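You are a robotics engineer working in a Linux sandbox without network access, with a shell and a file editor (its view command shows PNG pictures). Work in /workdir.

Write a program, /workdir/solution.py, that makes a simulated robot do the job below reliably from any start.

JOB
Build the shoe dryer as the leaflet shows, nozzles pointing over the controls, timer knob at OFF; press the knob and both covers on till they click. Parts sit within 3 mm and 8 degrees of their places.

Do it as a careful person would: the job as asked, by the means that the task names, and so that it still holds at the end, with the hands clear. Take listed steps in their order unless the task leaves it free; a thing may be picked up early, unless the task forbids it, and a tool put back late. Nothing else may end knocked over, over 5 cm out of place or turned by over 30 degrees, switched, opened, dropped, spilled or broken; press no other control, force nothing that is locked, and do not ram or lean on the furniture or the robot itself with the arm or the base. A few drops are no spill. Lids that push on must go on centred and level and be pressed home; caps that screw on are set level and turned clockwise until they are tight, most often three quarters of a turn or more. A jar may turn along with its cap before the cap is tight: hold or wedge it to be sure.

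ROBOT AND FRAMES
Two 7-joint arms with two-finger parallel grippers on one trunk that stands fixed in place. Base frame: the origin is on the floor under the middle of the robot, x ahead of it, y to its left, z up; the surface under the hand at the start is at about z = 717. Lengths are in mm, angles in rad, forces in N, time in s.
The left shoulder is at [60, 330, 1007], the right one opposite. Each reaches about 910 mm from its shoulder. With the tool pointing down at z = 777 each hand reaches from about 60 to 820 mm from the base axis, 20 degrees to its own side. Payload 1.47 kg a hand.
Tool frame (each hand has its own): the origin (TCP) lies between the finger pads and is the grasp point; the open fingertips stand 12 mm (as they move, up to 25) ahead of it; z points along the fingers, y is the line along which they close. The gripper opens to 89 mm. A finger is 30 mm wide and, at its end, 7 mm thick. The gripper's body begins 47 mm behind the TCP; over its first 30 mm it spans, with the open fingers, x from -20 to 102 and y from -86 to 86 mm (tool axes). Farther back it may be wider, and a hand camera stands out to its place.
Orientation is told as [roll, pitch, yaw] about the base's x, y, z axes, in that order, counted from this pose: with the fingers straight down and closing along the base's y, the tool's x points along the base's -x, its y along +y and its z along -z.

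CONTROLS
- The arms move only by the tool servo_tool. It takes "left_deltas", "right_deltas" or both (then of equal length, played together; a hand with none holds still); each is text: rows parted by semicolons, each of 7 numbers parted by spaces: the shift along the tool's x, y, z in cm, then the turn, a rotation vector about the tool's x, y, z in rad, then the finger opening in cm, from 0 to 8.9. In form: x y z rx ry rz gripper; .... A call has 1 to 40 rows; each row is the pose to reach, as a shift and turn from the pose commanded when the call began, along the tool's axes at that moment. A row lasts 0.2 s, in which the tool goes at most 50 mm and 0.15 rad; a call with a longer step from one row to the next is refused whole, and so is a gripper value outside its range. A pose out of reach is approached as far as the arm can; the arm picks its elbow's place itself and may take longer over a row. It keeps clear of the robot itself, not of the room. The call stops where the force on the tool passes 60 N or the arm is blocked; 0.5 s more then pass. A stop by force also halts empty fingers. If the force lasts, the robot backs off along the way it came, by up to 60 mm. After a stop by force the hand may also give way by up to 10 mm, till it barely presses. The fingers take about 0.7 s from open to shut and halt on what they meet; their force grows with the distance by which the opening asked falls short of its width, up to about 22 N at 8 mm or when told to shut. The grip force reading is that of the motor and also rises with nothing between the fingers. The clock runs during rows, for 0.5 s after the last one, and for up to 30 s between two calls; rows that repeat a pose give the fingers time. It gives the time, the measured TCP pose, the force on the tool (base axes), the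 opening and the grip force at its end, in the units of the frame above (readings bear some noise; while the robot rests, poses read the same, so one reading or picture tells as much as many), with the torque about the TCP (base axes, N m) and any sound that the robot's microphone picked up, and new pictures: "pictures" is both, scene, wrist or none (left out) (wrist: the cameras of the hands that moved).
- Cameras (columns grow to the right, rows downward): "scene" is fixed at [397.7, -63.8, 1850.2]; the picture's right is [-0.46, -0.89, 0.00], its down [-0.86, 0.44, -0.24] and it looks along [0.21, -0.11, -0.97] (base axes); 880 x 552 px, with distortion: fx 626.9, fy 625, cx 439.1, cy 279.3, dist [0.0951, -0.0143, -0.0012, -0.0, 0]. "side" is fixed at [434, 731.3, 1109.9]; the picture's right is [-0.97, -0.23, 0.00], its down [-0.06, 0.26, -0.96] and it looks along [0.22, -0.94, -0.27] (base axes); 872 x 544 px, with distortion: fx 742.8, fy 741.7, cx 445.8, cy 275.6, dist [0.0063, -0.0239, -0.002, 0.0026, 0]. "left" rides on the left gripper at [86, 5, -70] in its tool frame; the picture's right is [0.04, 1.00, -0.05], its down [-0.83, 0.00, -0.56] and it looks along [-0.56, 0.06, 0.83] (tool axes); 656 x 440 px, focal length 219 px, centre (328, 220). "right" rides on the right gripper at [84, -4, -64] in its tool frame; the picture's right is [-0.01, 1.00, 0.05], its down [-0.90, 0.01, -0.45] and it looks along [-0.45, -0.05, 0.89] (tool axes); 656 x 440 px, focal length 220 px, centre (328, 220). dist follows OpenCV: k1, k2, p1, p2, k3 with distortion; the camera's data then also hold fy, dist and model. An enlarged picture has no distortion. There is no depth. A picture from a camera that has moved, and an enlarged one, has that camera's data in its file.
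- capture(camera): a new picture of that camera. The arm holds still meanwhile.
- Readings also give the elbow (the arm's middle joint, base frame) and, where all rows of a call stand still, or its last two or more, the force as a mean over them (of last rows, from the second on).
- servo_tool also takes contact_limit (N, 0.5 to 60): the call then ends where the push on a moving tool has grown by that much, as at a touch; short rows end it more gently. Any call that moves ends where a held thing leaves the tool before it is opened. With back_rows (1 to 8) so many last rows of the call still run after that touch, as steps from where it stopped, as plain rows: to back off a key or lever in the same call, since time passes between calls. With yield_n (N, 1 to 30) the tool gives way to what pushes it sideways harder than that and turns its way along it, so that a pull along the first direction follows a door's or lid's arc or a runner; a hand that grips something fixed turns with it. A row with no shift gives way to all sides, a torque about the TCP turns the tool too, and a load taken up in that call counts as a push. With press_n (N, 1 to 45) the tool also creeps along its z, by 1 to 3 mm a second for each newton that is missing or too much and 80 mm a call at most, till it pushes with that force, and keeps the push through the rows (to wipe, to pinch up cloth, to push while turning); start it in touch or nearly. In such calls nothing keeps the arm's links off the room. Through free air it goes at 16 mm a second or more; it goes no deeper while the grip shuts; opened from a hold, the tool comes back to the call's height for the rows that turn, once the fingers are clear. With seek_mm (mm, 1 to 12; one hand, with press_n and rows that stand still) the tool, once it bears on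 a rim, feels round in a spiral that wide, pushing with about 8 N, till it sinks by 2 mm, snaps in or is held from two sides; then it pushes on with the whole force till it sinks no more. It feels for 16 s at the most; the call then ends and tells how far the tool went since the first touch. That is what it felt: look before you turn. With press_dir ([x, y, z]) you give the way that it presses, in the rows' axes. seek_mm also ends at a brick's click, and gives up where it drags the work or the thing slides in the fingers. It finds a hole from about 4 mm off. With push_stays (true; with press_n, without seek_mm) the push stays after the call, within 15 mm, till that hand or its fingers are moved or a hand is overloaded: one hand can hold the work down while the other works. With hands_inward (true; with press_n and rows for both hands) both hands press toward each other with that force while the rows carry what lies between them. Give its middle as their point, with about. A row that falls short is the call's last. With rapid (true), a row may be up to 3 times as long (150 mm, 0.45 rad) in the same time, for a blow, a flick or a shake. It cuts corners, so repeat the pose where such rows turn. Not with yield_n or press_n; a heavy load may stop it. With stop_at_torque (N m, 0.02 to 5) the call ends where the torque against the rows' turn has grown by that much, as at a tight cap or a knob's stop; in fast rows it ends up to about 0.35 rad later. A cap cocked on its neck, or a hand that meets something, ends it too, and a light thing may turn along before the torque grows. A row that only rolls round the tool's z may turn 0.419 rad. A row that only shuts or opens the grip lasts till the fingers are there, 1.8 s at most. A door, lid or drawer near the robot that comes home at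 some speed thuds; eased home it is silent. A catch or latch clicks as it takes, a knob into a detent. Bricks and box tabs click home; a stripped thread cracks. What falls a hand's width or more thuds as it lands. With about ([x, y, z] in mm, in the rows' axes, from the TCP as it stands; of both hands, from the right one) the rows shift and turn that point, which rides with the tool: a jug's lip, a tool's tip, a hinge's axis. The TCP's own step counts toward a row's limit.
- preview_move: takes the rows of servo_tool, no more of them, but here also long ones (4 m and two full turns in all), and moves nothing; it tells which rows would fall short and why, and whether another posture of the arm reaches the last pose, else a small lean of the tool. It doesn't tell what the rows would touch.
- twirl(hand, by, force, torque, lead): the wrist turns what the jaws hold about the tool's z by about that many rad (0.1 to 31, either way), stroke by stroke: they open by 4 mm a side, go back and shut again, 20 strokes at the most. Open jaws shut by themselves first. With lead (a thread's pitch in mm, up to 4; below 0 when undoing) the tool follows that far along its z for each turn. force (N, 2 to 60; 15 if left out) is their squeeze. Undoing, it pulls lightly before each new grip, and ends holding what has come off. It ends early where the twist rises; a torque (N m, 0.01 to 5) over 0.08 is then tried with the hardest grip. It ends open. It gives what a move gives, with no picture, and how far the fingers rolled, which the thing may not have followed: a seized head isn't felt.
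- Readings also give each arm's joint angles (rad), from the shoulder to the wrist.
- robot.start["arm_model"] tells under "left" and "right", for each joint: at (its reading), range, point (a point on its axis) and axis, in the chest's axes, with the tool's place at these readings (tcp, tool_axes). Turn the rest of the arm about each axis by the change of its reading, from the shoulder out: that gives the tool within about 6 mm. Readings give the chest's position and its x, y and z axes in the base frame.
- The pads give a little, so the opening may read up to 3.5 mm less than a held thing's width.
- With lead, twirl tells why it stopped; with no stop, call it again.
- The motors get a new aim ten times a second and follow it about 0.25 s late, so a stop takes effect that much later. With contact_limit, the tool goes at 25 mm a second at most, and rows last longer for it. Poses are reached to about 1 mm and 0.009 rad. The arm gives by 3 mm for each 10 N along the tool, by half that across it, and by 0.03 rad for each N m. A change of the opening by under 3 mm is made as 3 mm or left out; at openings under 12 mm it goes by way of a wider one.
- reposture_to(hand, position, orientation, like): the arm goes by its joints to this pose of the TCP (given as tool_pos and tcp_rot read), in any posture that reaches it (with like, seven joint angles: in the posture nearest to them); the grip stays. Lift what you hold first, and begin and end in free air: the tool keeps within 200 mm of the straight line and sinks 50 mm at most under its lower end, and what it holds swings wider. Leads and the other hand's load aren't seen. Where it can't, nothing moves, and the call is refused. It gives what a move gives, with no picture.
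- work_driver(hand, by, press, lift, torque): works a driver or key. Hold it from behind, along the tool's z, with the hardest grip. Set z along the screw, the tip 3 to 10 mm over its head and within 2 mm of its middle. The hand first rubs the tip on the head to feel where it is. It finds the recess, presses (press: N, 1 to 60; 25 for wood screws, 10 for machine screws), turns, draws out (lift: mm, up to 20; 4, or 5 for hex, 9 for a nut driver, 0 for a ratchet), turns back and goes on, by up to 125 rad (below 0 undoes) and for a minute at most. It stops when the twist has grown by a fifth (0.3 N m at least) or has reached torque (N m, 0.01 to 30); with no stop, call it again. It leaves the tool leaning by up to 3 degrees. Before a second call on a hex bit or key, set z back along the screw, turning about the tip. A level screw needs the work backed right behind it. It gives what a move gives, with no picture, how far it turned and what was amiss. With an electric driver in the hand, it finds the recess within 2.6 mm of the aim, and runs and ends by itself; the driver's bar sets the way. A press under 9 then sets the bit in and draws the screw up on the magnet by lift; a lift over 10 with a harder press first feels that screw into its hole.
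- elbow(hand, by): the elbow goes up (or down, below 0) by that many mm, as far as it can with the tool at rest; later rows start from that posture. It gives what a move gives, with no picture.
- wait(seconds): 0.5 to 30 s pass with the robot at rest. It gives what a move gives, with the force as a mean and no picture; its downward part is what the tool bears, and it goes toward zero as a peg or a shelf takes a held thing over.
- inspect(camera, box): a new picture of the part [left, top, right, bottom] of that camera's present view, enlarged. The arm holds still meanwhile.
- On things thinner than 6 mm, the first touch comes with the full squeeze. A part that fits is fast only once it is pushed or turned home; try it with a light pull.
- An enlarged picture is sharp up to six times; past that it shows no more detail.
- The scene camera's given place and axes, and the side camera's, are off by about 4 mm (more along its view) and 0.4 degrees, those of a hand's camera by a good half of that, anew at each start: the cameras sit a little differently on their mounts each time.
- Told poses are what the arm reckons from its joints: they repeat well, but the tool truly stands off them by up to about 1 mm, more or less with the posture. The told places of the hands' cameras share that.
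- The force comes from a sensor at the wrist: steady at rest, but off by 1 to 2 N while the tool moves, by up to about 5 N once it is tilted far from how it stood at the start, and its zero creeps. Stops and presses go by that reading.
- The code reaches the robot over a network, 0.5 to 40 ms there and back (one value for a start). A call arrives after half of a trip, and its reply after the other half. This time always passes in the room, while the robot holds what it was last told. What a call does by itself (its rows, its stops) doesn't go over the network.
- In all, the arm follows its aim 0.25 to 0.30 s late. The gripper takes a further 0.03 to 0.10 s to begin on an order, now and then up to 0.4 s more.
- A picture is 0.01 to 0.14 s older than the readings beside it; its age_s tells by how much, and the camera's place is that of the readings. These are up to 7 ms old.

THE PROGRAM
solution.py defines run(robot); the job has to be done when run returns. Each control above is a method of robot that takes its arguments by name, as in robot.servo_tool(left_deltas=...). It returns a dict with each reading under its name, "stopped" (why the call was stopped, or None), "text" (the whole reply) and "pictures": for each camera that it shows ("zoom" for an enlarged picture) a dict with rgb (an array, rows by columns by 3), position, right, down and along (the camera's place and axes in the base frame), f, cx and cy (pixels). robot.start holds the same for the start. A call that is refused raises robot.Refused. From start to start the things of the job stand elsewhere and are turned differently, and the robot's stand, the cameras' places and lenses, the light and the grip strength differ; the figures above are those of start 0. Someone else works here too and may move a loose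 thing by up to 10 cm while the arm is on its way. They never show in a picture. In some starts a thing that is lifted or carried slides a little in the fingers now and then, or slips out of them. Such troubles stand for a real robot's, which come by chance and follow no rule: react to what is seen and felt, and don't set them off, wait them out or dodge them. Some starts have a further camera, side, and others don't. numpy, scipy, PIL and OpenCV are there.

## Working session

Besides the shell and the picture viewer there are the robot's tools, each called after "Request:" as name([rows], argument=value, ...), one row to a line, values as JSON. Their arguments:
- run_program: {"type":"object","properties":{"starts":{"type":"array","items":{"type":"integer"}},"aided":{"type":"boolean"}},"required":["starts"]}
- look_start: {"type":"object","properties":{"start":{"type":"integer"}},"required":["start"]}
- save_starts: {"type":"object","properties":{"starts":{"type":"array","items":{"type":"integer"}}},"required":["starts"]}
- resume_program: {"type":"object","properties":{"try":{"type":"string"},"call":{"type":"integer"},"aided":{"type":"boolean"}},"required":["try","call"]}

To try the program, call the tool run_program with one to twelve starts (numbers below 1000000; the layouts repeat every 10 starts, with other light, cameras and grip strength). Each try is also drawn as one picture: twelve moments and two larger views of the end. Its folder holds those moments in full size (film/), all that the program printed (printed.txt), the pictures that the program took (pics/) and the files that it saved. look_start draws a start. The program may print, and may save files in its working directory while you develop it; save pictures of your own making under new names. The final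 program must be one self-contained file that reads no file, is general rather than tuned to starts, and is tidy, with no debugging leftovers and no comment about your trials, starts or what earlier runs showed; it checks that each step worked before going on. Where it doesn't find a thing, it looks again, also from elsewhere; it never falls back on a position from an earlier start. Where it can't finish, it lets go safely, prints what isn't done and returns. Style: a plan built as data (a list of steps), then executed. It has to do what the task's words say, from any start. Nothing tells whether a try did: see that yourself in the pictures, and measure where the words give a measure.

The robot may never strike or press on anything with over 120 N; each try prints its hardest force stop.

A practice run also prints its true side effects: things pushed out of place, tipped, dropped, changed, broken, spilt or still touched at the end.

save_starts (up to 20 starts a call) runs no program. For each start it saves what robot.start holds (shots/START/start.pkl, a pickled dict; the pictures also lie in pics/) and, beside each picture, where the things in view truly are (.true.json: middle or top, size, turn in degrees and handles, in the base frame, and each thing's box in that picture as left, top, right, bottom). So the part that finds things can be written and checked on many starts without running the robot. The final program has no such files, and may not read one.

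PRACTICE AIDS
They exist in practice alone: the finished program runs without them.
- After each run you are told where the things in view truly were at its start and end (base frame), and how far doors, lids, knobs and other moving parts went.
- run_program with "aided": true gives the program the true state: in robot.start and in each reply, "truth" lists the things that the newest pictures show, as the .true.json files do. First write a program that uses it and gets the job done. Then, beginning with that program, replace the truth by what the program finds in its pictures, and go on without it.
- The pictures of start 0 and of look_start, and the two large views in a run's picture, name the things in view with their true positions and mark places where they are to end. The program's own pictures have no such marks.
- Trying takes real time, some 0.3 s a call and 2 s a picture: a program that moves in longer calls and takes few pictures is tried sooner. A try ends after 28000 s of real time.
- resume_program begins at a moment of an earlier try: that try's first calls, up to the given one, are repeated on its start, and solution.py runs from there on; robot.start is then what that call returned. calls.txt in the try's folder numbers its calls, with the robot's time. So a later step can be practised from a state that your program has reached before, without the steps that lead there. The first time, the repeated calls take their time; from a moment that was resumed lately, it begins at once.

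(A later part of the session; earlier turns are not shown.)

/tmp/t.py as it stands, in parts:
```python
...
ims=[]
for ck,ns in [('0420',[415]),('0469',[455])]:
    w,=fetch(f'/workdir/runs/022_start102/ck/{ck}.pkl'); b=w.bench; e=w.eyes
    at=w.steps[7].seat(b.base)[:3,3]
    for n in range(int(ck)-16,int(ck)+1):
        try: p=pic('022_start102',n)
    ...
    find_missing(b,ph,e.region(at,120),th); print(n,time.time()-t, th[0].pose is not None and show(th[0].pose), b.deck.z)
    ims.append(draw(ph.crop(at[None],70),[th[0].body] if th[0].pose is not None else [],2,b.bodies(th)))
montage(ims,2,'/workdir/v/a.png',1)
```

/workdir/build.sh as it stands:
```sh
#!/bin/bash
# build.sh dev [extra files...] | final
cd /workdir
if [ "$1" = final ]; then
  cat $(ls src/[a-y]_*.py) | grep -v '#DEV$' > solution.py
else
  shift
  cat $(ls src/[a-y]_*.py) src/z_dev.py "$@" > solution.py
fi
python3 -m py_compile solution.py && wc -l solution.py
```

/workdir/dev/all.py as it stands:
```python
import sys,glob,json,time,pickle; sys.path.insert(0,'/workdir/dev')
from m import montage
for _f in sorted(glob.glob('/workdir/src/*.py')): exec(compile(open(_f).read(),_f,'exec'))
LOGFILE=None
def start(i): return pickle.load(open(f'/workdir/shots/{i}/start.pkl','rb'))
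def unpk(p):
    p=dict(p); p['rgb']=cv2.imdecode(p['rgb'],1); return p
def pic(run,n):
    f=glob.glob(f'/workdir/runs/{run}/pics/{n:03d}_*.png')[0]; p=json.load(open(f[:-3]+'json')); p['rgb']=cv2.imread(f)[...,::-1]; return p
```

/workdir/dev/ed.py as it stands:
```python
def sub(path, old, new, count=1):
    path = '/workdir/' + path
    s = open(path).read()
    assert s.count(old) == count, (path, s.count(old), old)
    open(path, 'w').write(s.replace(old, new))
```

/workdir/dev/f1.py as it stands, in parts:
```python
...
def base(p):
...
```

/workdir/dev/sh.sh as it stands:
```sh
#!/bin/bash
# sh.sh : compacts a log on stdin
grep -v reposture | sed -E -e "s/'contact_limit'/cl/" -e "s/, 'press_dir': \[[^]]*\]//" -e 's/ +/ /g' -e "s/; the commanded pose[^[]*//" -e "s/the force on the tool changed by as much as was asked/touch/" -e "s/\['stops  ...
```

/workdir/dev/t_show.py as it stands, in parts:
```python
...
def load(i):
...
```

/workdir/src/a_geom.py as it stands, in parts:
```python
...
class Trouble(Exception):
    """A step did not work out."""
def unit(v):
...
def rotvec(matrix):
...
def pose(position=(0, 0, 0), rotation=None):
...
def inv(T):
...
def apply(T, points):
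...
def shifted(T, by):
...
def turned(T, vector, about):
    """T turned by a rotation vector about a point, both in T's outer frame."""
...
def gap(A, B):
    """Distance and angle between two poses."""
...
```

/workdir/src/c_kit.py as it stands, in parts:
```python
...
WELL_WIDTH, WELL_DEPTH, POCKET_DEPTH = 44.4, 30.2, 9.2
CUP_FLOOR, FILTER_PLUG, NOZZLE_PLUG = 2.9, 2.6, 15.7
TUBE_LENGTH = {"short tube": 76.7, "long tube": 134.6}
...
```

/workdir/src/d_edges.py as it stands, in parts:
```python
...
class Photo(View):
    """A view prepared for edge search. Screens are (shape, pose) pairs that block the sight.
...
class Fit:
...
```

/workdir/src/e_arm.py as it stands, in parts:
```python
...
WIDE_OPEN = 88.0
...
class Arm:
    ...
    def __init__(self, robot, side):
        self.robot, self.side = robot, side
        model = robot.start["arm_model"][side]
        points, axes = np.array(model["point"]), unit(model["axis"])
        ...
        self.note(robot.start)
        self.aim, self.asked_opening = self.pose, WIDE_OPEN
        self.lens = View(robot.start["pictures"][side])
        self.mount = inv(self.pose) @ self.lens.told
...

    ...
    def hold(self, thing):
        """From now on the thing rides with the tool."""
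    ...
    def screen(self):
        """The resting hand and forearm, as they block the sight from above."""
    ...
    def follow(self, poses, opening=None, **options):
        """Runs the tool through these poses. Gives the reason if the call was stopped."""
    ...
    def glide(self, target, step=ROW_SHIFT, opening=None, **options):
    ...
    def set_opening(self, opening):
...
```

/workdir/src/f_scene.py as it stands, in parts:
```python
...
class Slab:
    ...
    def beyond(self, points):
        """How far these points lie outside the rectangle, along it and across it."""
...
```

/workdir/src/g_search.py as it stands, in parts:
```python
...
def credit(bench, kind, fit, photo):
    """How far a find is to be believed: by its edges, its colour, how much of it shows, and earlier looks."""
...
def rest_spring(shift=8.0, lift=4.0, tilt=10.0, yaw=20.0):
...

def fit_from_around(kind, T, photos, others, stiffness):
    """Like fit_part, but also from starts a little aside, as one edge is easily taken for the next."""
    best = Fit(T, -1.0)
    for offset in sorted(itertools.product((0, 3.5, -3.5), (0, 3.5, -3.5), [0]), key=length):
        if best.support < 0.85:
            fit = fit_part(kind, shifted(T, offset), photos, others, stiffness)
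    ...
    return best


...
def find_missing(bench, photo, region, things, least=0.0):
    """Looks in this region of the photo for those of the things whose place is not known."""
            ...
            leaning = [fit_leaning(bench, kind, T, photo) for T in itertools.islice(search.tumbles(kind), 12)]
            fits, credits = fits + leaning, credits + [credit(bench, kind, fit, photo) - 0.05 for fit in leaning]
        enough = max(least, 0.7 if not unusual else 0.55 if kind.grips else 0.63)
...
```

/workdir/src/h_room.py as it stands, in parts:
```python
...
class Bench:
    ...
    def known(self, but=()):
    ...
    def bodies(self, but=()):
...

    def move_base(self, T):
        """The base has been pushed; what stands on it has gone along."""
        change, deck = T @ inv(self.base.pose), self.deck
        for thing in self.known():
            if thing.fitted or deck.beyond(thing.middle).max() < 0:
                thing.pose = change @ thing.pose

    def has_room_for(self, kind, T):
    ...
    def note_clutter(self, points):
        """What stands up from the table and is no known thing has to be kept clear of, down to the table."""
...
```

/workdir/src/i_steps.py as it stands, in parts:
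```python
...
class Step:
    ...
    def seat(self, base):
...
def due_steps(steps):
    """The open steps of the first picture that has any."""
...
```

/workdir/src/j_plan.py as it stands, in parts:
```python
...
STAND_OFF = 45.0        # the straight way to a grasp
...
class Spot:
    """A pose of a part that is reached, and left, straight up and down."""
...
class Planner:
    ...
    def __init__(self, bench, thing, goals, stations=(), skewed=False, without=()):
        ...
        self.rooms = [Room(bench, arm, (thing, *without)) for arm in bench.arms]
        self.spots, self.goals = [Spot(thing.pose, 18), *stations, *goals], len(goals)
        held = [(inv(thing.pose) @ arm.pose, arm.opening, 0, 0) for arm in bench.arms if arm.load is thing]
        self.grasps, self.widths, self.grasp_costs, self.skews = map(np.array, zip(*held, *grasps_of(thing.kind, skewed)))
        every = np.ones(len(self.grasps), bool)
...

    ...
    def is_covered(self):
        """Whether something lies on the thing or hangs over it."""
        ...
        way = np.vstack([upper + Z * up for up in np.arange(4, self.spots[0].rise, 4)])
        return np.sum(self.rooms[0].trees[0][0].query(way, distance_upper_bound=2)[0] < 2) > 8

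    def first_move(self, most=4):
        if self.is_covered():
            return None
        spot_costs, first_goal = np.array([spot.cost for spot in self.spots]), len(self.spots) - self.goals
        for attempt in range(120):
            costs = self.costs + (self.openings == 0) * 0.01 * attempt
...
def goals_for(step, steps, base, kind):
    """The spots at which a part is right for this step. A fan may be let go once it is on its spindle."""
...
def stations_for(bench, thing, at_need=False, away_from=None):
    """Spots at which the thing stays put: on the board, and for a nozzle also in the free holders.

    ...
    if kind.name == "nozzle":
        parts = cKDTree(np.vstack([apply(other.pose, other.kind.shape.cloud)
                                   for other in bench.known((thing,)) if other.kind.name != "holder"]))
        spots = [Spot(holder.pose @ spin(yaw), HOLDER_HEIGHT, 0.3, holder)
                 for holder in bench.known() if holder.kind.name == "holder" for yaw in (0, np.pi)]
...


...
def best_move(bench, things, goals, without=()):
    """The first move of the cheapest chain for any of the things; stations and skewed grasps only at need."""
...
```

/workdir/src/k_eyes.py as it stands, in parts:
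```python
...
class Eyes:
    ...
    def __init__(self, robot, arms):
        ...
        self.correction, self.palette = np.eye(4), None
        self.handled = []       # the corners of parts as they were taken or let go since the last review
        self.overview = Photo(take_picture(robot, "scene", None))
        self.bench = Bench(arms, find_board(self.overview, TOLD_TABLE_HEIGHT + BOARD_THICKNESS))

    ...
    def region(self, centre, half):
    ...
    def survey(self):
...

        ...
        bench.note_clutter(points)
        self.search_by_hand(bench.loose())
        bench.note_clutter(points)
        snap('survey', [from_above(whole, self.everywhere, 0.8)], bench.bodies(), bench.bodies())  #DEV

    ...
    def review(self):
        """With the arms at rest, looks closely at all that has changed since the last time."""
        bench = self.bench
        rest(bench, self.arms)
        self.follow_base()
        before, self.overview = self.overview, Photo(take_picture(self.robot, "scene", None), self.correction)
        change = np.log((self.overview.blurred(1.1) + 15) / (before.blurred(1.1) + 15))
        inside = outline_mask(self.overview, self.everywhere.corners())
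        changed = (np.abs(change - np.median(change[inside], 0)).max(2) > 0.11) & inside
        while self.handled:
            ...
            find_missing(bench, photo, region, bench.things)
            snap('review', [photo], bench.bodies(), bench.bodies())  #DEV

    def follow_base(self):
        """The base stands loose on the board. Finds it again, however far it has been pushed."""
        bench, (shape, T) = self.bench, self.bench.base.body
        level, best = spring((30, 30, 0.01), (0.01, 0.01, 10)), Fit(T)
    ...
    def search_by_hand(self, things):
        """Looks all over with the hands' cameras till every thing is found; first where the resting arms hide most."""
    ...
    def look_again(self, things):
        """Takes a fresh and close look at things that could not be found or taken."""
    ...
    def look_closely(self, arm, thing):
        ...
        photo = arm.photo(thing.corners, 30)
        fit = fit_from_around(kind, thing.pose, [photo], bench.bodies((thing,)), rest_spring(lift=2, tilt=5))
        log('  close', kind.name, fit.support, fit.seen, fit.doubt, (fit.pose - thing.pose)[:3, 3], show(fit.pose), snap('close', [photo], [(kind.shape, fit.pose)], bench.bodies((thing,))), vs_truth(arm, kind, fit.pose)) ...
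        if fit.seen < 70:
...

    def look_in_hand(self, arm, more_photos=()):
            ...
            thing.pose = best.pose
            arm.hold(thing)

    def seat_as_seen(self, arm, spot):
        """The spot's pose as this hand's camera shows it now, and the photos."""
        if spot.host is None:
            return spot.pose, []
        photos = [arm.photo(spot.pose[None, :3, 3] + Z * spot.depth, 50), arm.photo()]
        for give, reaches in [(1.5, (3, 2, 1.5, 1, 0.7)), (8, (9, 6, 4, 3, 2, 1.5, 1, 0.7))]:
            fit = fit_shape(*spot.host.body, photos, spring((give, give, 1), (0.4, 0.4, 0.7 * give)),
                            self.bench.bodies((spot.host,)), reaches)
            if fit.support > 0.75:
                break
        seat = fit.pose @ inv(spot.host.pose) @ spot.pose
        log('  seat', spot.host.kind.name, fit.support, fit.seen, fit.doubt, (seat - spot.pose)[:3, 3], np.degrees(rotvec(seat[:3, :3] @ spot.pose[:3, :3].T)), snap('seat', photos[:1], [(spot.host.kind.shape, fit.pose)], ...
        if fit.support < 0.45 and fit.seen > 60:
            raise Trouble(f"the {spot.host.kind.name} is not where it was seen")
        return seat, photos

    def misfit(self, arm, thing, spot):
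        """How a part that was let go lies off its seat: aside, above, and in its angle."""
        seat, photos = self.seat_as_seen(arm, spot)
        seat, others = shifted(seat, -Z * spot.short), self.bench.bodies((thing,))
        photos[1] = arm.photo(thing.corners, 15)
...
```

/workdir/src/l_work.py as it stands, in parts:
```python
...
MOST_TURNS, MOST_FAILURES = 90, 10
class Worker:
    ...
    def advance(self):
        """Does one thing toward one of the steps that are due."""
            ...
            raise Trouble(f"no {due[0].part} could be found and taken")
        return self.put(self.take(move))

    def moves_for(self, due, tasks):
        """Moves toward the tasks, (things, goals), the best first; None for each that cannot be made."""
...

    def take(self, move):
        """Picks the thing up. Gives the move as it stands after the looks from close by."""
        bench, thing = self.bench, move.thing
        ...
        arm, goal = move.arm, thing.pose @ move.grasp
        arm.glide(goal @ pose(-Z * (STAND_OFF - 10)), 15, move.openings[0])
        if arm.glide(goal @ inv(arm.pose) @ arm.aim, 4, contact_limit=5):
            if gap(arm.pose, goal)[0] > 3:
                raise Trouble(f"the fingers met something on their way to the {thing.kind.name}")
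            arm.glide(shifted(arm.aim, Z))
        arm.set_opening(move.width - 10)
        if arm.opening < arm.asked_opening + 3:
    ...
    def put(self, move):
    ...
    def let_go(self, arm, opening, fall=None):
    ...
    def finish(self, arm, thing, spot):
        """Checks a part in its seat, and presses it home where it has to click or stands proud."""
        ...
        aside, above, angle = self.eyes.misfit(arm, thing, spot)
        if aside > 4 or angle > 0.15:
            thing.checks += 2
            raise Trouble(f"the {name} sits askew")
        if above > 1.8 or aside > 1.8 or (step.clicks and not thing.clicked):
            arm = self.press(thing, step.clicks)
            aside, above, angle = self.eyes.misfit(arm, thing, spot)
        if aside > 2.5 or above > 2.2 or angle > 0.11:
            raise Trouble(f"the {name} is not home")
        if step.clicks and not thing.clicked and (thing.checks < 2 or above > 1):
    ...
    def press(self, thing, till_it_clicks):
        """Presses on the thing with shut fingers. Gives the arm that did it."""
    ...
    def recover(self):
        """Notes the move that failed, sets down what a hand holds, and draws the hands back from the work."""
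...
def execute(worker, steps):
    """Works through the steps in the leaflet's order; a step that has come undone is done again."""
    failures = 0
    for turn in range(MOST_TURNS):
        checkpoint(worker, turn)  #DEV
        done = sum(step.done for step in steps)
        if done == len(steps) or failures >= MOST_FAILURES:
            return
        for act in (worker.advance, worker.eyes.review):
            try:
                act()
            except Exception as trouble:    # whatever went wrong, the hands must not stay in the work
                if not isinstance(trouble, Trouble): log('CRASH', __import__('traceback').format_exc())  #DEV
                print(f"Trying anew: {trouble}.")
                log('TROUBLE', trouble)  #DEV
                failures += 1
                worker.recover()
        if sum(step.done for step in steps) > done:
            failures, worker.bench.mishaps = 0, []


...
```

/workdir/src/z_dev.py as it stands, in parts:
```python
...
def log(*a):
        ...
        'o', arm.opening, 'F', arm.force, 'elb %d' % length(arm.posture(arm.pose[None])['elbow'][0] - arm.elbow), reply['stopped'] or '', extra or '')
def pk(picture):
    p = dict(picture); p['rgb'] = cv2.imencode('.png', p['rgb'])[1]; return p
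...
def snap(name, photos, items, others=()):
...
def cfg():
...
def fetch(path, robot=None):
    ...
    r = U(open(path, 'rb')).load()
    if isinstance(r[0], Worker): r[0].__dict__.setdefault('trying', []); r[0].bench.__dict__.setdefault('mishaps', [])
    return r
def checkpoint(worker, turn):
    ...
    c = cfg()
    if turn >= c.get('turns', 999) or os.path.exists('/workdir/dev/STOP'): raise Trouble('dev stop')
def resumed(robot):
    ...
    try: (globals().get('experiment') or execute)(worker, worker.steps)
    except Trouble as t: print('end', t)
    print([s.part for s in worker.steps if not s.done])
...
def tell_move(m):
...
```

View /workdir/v/a.png

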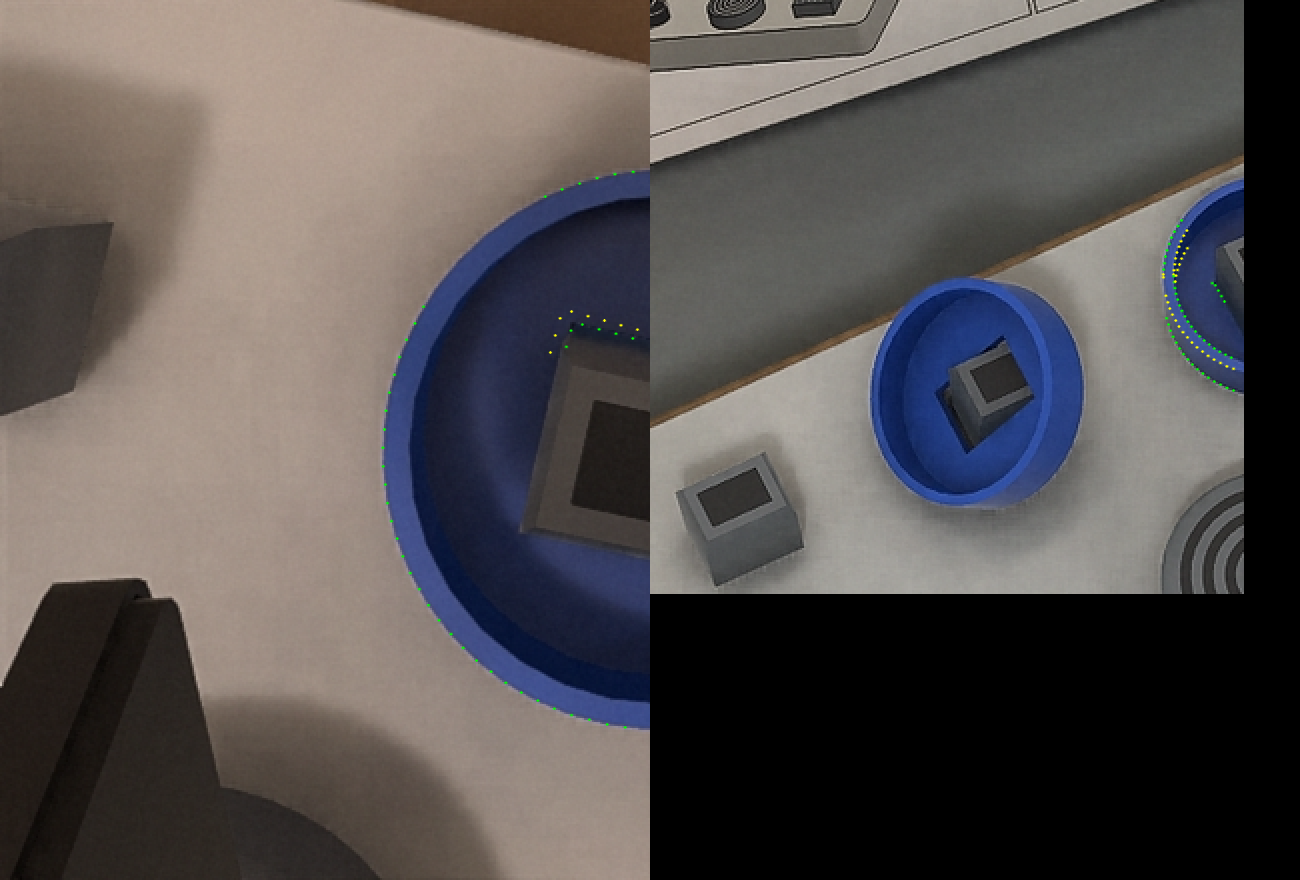

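```bash
cd /workdir; sed -i "s/\[('0420',\[415\]),('0469',\[455\])\]/[('0420',455),('0469',520)]/; s/range(int(ck)-16,int(ck)+1)/range(ns,ns+80)/; s/,2,b.bodies(th)/,1.5,b.bodies(th)/" /tmp/t.py; python3 /tmp/t.py | cut -c1-130
```

```text
   7      found drip cup True 1 0.85 0.95 382.58 [818.9  11.7 781.1] yaw -80.0 tilt 38.1
   7      found drip cup True 0 0.57 0.67 271.95 [806.3  13.  808. ] yaw 120.2 tilt 129.0
   7      found drip cup True 0 0.56 0.68 272.00 [806.4  13.  808.1] yaw 120.3 tilt 128.8
   7      found drip cup True 0 0.56 0.67 271.95 [806.4  13.  808.2] yaw 120.2 tilt 128.9
   7      found drip cup True 0 0.47 0.47 312.03 [826.   11.1 765.5] yaw 113.0 tilt 9.2
455 7.659316778182983 [818.9  11.7 781.1] yaw -80.0 tilt 38.1 764.75950000133
  14      found drip cup True 1 0.79 0.89 377.62 [856.3  32.  781.4] yaw 86.0 tilt 38.2
  14      found drip cup True 0 0.55 0.68 263.70 [840.5  32.9 812.4] yaw 118.9 tilt 116.7
  14      found drip cup True 0 0.54 0.67 263.79 [840.6  32.9 812.4] yaw 118.7 tilt 116.7
  14      found drip cup True 0 0.54 0.68 263.75 [840.5  32.9 812.4] yaw 118.5 tilt 116.8
  14      found drip cup True 0 0.54 0.68 262.52 [840.4  33.  812.4] yaw 118.6 tilt 116.8
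532 6.864170074462891 [856.3  32.  781.4] yaw 86.0 tilt 38.2 764.759683188495
```

View /workdir/v/a.png

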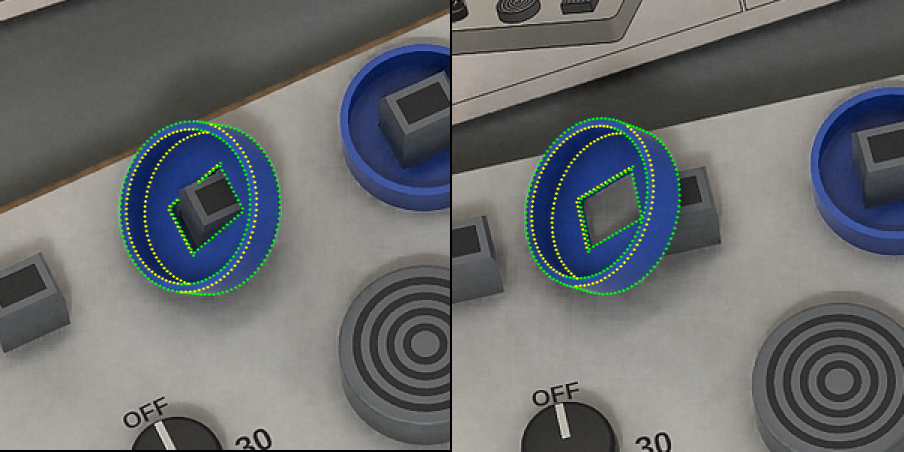

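```bash
cd /workdir; python3 - <<'E'
exec(open('/workdir/dev/ed.py').read())
sub('src/g_search.py','credit(bench, kind, fit, photo) - 0.05 for','credit(bench, kind, fit, photo) - 0.08 for')
sub('src/g_search.py','''def fit_from_around(kind, T, photos, others, stiffness):
    """Like fit_part, but also from starts a little aside, as one edge is easily taken for the next."""
    best = Fit(T, -1.0)
    for offset in sorted(itertools.product((0, 3.5, -3.5), (0, 3.5, -3.5), [0]), key=length):
''','''def fit_from_around(kind, T, photos, others, stiffness, more_offsets=()):
    """Like fit_part, but also from starts a little aside, as one edge is easily taken for the next."""
    best = Fit(T, -1.0)
    for offset in sorted([*itertools.product((0, 3.5, -3.5), (0, 3.5, -3.5), [0]), *more_offsets], key=length):
''')
sub('src/k_eyes.py','''        fit = fit_from_around(kind, thing.pose, [photo], bench.bodies((thing,)), rest_spring(lift=2, tilt=5))
''','''        unsure = np.outer([-12, -6, 6, 12, 18, 24], unit(self.overview.eye - middle))
        fit = fit_from_around(kind, thing.pose, [photo], bench.bodies((thing,)), rest_spring(lift=2, tilt=5), unsure)
''')
sub('src/k_eyes.py','''            if fit.support > 0.75:
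                break
''','''            if fit.support > 0.75 or fit.seen < 60:
                break
''')
sub('src/k_eyes.py','''        seat, photos = self.seat_as_seen(arm, spot)
        seat, others''','''        seat, photos = self.seat_as_seen(arm, replace(spot, host=self.bench.base))
        seat, others''')
sub('src/k_eyes.py','''            snap('review', [photo], bench.bodies(), bench.bodies())  #DEV
''','''            snap('review', [photo], bench.bodies(), bench.bodies())  #DEV
        if lost := [thing for thing in bench.missing() if thing not in self.sought]:
            self.look_again(lost)
        self.sought = bench.missing()
''')
sub('src/k_eyes.py','''        self.search_by_hand(bench.loose())
        bench.note_clutter(points)
''','''        self.search_by_hand(bench.missing())
        self.sought = bench.missing()
        bench.note_clutter(points)
''')
sub('src/k_eyes.py','''since the last review
''','''since the last review
        self.sought = []        # parts that were looked for all over, in vain
''')
sub('src/h_room.py','''    def move_base(self, T):
        """The base has been pushed; what stands on it has gone along."""
        change, deck = T @ inv(self.base.pose), self.deck
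        for thing in self.known():
            if thing.fitted or deck.beyond(thing.middle).max() < 0:
                thing.pose = change @ thing.pose
''','''    def missing(self):
        return [thing for thing in self.loose() if thing.pose is None]

    def on_base(self):
        return [thing for thing in self.known() if self.deck.beyond(thing.middle).max() < 0]

    def cloud_of(self, things):
        clouds = [apply(thing.pose, thing.kind.shape.cloud) for thing in self.known() if thing in things]
        return cKDTree(np.vstack([np.zeros((0, 3)), *clouds]))

    def move_base(self, T):
        """The base has been pushed; what stands on it has gone along."""
        change = T @ inv(self.base.pose)
        for thing in self.on_base():
            thing.pose = change @ thing.pose
''')
# ---------- planner
sub('src/j_plan.py','''        self.spots, self.goals = [Spot(thing.pose, 18), *stations, *goals], len(goals)
''','''        self.spots, self.goals = [Spot(thing.pose, 18), *stations, *goals], len(goals)
        self.others = [other for other in bench.known((thing, *without)) if other.kind.grips]
''')
sub('src/j_plan.py','''        return np.sum(self.rooms[0].trees[0][0].query(way, distance_upper_bound=2)[0] < 2) > 8

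    def first_move(self, most=4):
        if self.is_covered():
            return None
        spot_costs, first_goal = np.array([spot.cost for spot in self.spots]), len(self.spots) - self.goals
''','''        return np.sum(self.bench.cloud_of(self.others).query(way, distance_upper_bound=2)[0] < 2) > 8

    def spot_costs(self):
        """A seat with a loose part in the way is of no use."""
        loose, cloud = self.bench.cloud_of([other for other in self.others if not other.fitted]), self.thing.kind.shape.cloud
        ways = [apply(spot.end, cloud[::3]) + np.array(spot.offsets)[:, None] for spot in self.spots]
        return np.array([np.inf if spot.step and loose.query(way, distance_upper_bound=3)[0].min() < 3 else spot.cost
                         for spot, way in zip(self.spots, ways)])

    def first_move(self, most=4):
        if self.is_covered():
            return None
        spot_costs, first_goal = self.spot_costs(), len(self.spots) - self.goals
''')
sub('src/j_plan.py','''        parts = cKDTree(np.vstack([apply(other.pose, other.kind.shape.cloud)
                                   for other in bench.known((thing,)) if other.kind.name != "holder"]))
''','''        parts = bench.cloud_of([other for other in bench.known((thing,)) if other.kind.name != "holder"])
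''')
# ---------- worker
sub('src/l_work.py','''        return self.put(self.take(move))
''','''        move = self.grip(move)
        if move.thing.clicked and gap(move.thing.pose, move.target.pose)[0] < 5:
            return self.turn(move)
        return self.put(self.lift(move))
''')
sub('src/l_work.py','''        bench = self.bench
        if any(step.part == "long tube" for step in due):''','''        bench = self.bench
        for thing in bench.on_base():
            if thing in bench.loose() and not thing.clicked and thing.fetches < 4:
                thing.fetches += 1
                yield best_move(bench, [thing], [goal for things, goals in tasks if thing in things for goal in goals])
                yield best_move(bench, [thing], stations_for(bench, thing, True))
        if any(step.part == "long tube" for step in due):''')
sub('src/l_work.py','''    def take(self, move):
        """Picks the thing up. Gives the move as it stands after the looks from close by."""''','''    def grip(self, move):
        """Shuts the fingers on the thing. Gives the move as it stands after the looks from close by."""''')
sub('src/l_work.py','''            arm.glide(shifted(arm.aim, Z))
        arm.set_opening(move.width - 10)''','''            arm.glide(shifted(arm.aim, Z))
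        arm.set_opening(move.width - 10)''')
sub('src/l_work.py','''        arm.glide(goal @ pose(-Z * (STAND_OFF - 10)), 15, move.openings[0])
''','''        arm.glide(goal @ pose(-Z * (STAND_OFF - 10)), 15, move.openings[0])
        arm.free_force = arm.force
''')
sub('src/l_work.py','''        arm.hold(thing)
        if arm.glide(shifted(arm.aim, Z * move.source.rise), 5, contact_limit=20):
            self.let_go(arm, move.openings[0])
''','''        arm.hold(thing)
        return move

    def turn(self, move):
        """A part that has clicked would take the base along if it were lifted, so it is only turned in its seat."""
        arm, thing, spot = move.arm, move.thing, move.target
        arm.glide(turned(arm.aim, Z * rotvec(spot.pose[:3, :3] @ thing.pose[:3, :3].T), thing.middle), stop_at_torque=0.2)
        self.let_go(arm, move.openings[1])
        thing.checks, self.trying = 0, []
        self.finish(arm, thing, spot)

    def lift(self, move):
        """Lifts the gripped thing clear. Gives the move as it stands after a look at it."""
        arm, thing, below = move.arm, move.thing, move.arm.aim
        if arm.glide(shifted(below, Z * move.source.rise), 5, contact_limit=20) or (arm.free_force - arm.force)[2] > 2.5:
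            arm.glide(below, 3)
            self.let_go(arm, move.openings[0])
''')
sub('src/e_arm.py','''        self.aim, self.asked_opening = self.pose, WIDE_OPEN
''','''        self.aim, self.asked_opening, self.free_force = self.pose, WIDE_OPEN, self.force
''')
sub('src/l_work.py','''        if aside > 2.5 or above > 2.2 or angle > 0.11:
''','''        if aside > 2.5 or above > 2.2 or angle > 0.1:
''')
sub('src/l_work.py','''    failures = 0
    for turn in range(MOST_TURNS):
        checkpoint(worker, turn)  #DEV
        done = sum(step.done for step in steps)
        if done == len(steps) or failures >= MOST_FAILURES:
            return
        for act in (worker.advance, worker.eyes.review):
            try:
                act()
            except Exception as trouble:    # whatever went wrong, the hands must not stay in the work
                if not isinstance(trouble, Trouble): log('CRASH', __import__('traceback').format_exc())  #DEV
                print(f"Trying anew: {trouble}.")
                log('TROUBLE', trouble)  #DEV
                failures += 1
                worker.recover()
        if sum(step.done for step in steps) > done:
            failures, worker.bench.mishaps = 0, []
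''','''    failures = done = 0
    for turn in itertools.count():
        try:
            worker.eyes.review()
            before, done = done, sum(step.done for step in steps)
            if done > before:
                failures, worker.bench.mishaps = 0, []
            checkpoint(worker, turn)  #DEV
            if done == len(steps) or failures >= MOST_FAILURES or turn >= MOST_TURNS:
                return
            worker.advance()
        except Exception as trouble:    # whatever went wrong, the hands must not stay in the work
            if not isinstance(trouble, Trouble): log('CRASH', __import__('traceback').format_exc())  #DEV
            print(f"Trying anew: {trouble}.")
            log('TROUBLE', trouble)  #DEV
            worker.recover()
            if (failures := failures + 1) > MOST_FAILURES:
                return
''')
sub('src/z_dev.py',"raise Trouble('dev stop')","raise SystemExit('dev stop')")
sub('src/z_dev.py',"    except Trouble as t: print('end', t)","    except (Trouble, SystemExit) as t: print('end', t)")
sub('src/z_dev.py',"r[0].bench.__dict__.setdefault('mishaps', [])","r[0].bench.__dict__.setdefault('mishaps', []); r[0].eyes.__dict__.setdefault('sought', [])")
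sub('src/c_kit.py','CUP_FLOOR, FILTER_PLUG, NOZZLE_PLUG = 2.9, 2.6, 15.7','CUP_FLOOR, FILTER_PLUG, NOZZLE_PLUG = 2.9, 2.6, 15.7')
E
for k in "short tube" "long tube" nozzle "drip cup"; do echo -n "$k: "; for r in runs/02[12]*; do awk -v k="$k" '/MOVE/{m=$0} /lowered/{h=$4} /misfit/{if(h!=""&&index(m,"MOVE "k)&&index(m,"to seat"))print h; h=""}' $r/log.txt; done | sort -n | awk '{a[NR]=$1}END{print NR,a[1],a[int(NR/4)],a[int(NR/2)],a[int(3*NR/4)],a[NR]}'; done; grep -h "misfit nozzle\|misfit short\|misfit long" runs/021*/log.txt | sed -E 's/^ *[0-9]+ +misfit //; s/ [0-9.]+ [0-9.]+ \[/ [/; s/\] \[[^]]*\] [0-9]+/]/; s/yaw.*//; s/ +/ /g' | sort | awk 'NR%4==0'
```

```text
short tube: 22 -0.32 0.04 0.66 0.77 1.35
long tube: 18 -0.76 -0.26 0.03 0.28 0.64
nozzle: 42 -1.04 0.04 0.46 0.76 1.69
drip cup: 45 -0.53 -0.02 0.18 0.35 0.63
long tube [-0.15 -0.18 1.14] TRUE off [-0.1 -1.5 -0.1] 
long tube [-1.67 0.42 0.15] TRUE off [-1.8 0.5 -0.1] 
long tube [0.35 0.05 0.7 ] TRUE off [0.6 0.8 0.3] 
nozzle [ 0.45 -0.1 0.95] TRUE off [ 0.3 -0. 1.1] 
nozzle [-0.01 -0.21 0.21] TRUE off [0.6 0. 0.1] 
nozzle [-0.08 -0.04 0.55] TRUE off [ 0.6 -0.7 1.7] 
nozzle [0.05 0.52 1.37] TRUE off [ 1. -0.5 2.5] 
nozzle [0.6 0.09 2.08] TRUE off [0.2 0.3 1.9] 
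nozzle [0.95 0.28 1.44] TRUE off [ 0.6 -0.1 1.5] 
short tube [ 0.03 -0.61 0.93] TRUE off [ 0.8 -0.1 0.6] 
short tube [-0.15 -0.02 1.09] TRUE off [-0.1 0.2 1.3] 
short tube [0.27 0.11 1.08] TRUE off [0. 0.5 0.9] 
```

```bash
cd /workdir; grep -c "def turn" src/l_work.py; python3 - <<'E'
exec(open('/workdir/dev/ed.py').read())
sub('src/l_work.py','''        if aside > 4 or angle > 0.15:
            thing.checks += 2
            raise Trouble(f"the {name} sits askew")
        if above > 1.8 or aside > 1.8 or (step.clicks and not thing.clicked):
            arm = self.press(thing, step.clicks)
            aside, above, angle = self.eyes.misfit(arm, thing, spot)
        if aside > 2.5 or above > 2.2 or angle > 0.1:
''','''        if aside < 4 and angle < 0.15 and (above > 1.8 or aside > 1.8 or (step.clicks and not thing.clicked)):
            arm = self.press(thing, step.clicks)
            aside, above, angle = self.eyes.misfit(arm, thing, spot)
        if aside > 4 or angle > 0.1:
            thing.checks += 2
            raise Trouble(f"the {name} sits askew")
        if aside > 2.5 or above > (2.2 if thing.checks < 2 else 2.9):
''')
sub('src/z_dev.py','''def pk(picture):''','''    p = cfg().get('drops')
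    if p and arm.load and not options and not reply['stopped'] and sys._getframe(2).f_code.co_name == 'cruise':
        bench = sys._getframe(3).f_locals['bench']
        over = bench.deck.beyond(arm.load.middle).max() < 10
        if np.random.default_rng().random() < p * len(batch) / 6 * (2 if over else 0.5) and arm.load.kind.name in cfg().get('kinds', [arm.load.kind.name]):
            log('TESTDROP', arm.load.kind.name, apply(inv(bench.base.pose), arm.load.middle).round())
            arm.load.pose, arm.load = None, None
            arm.set_opening(arm.opening + 8); arm.follow([arm.aim] * 2)
            raise Trouble('the part slipped out of the fingers (test)')
def pk(picture):''')
E
cat > /tmp/t.py <<'E'
exec(open('/workdir/dev/all.py').read())
for ck,n in [('0420',455),('0469',532)]:
    w,=fetch(f'/workdir/runs/022_start102/ck/{ck}.pkl'); b=w.bench; e=w.eyes
    at=w.steps[7].seat(b.base)[:3,3]
    ph=Photo(pic('022_start102',n),e.correction,[a.screen() for a in b.arms],palette=e.palette)
    th=b.missing(); find_missing(b,ph,e.region(at,120),th)
    due=due_steps(w.steps); tasks=[([t for t in b.known() if t in b.loose() and t.kind.name==s.part], goals_for(s,w.steps,b.base,th[0].kind)) for s in due]
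    w.stumped=True
    for k,m in enumerate(w.moves_for(due,tasks)):
        tell_move(m) if m else log(None)
        if k>4: break
E
python3 /tmp/t.py | grep -v found | dev/sh.sh 220
```

```text
1
 6 MOVE drip cup right cost 6.24 lean 32>50 w 51.74 open [68. 61.] tips [-6.6 6.6 13.8] from [818.9 11.7 781.1] yaw -80.0 tilt 38.1 to seat [ 843.3 -127.5 764.8] yaw -80.0 tilt 0.0 short 0
 8 MOVE drip cup left cost 5.60 lean 25>30 w 51.74 open [68. 61.] tips [-6.8 6.8 9.4] from [818.9 11.7 781.1] yaw -80.0 tilt 38.1 to board [597.6 40.1 720.9] yaw 144.9 tilt 0.0 short 0.00
 8 MOVE drip cup right cost 6.92 lean 32>50 w 51.74 open [68. 61.] tips [-6.6 6.6 13.8] from [818.9 11.7 781.1] yaw -80.0 tilt 38.1 to seat [819.6 7.4 764.8] yaw -80.0 tilt 0.0 short 0
 9 MOVE drip cup right cost 5.10 lean 29>30 w 51.74 open [68. 61.] tips [-2.5 -9.2 9.4] from [637.3 -56.4 720.9] yaw 82.7 tilt 0.0 to seat [ 843.3 -127.5 764.8] yaw 100.0 tilt 0.0 short 0
 9 MOVE drip cup left cost 5.48 lean 30>30 w 51.74 open [68. 61.] tips [-9.2 -2.5 9.4] from [637.3 -56.4 720.9] yaw 82.7 tilt 0.0 to seat [807.7 74.8 764.8] yaw 100.0 tilt 0.0 short 0
 9 None
 17 None
 20 None
 21 None
 21 MOVE drip cup right cost 5.27 lean 30>30 w 51.74 open [68. 61.] tips [ 2.5 -9.2 9.4] from [558. 217. 720.9] yaw 93.0 tilt 0.0 to seat [ 847.3 -123.4 764.8] yaw 87.5 tilt 0.0 short 0
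 23 None
 23 None
```

```bash
cd /workdir; sort -n v/mem.txt | sed -n '1p;$p'; head -2 v/mem.txt; free -m | head -2; df -h /workdir | tail -1; du -sh runs; echo '{"drops":0.05}' > dev/cfg.json; ./build.sh dev && python3 -c "
import ast;ast.parse(open('solution.py').read())"; cp -r src bak/src_11
```

```text
309
2938
309
309
               total        used        free      shared  buff/cache   available
Mem:            3983         319        3716          13         142        3664
/dev/vda        252G  8.6G   73G  11% /
6.9G	runs
2837 solution.py
```

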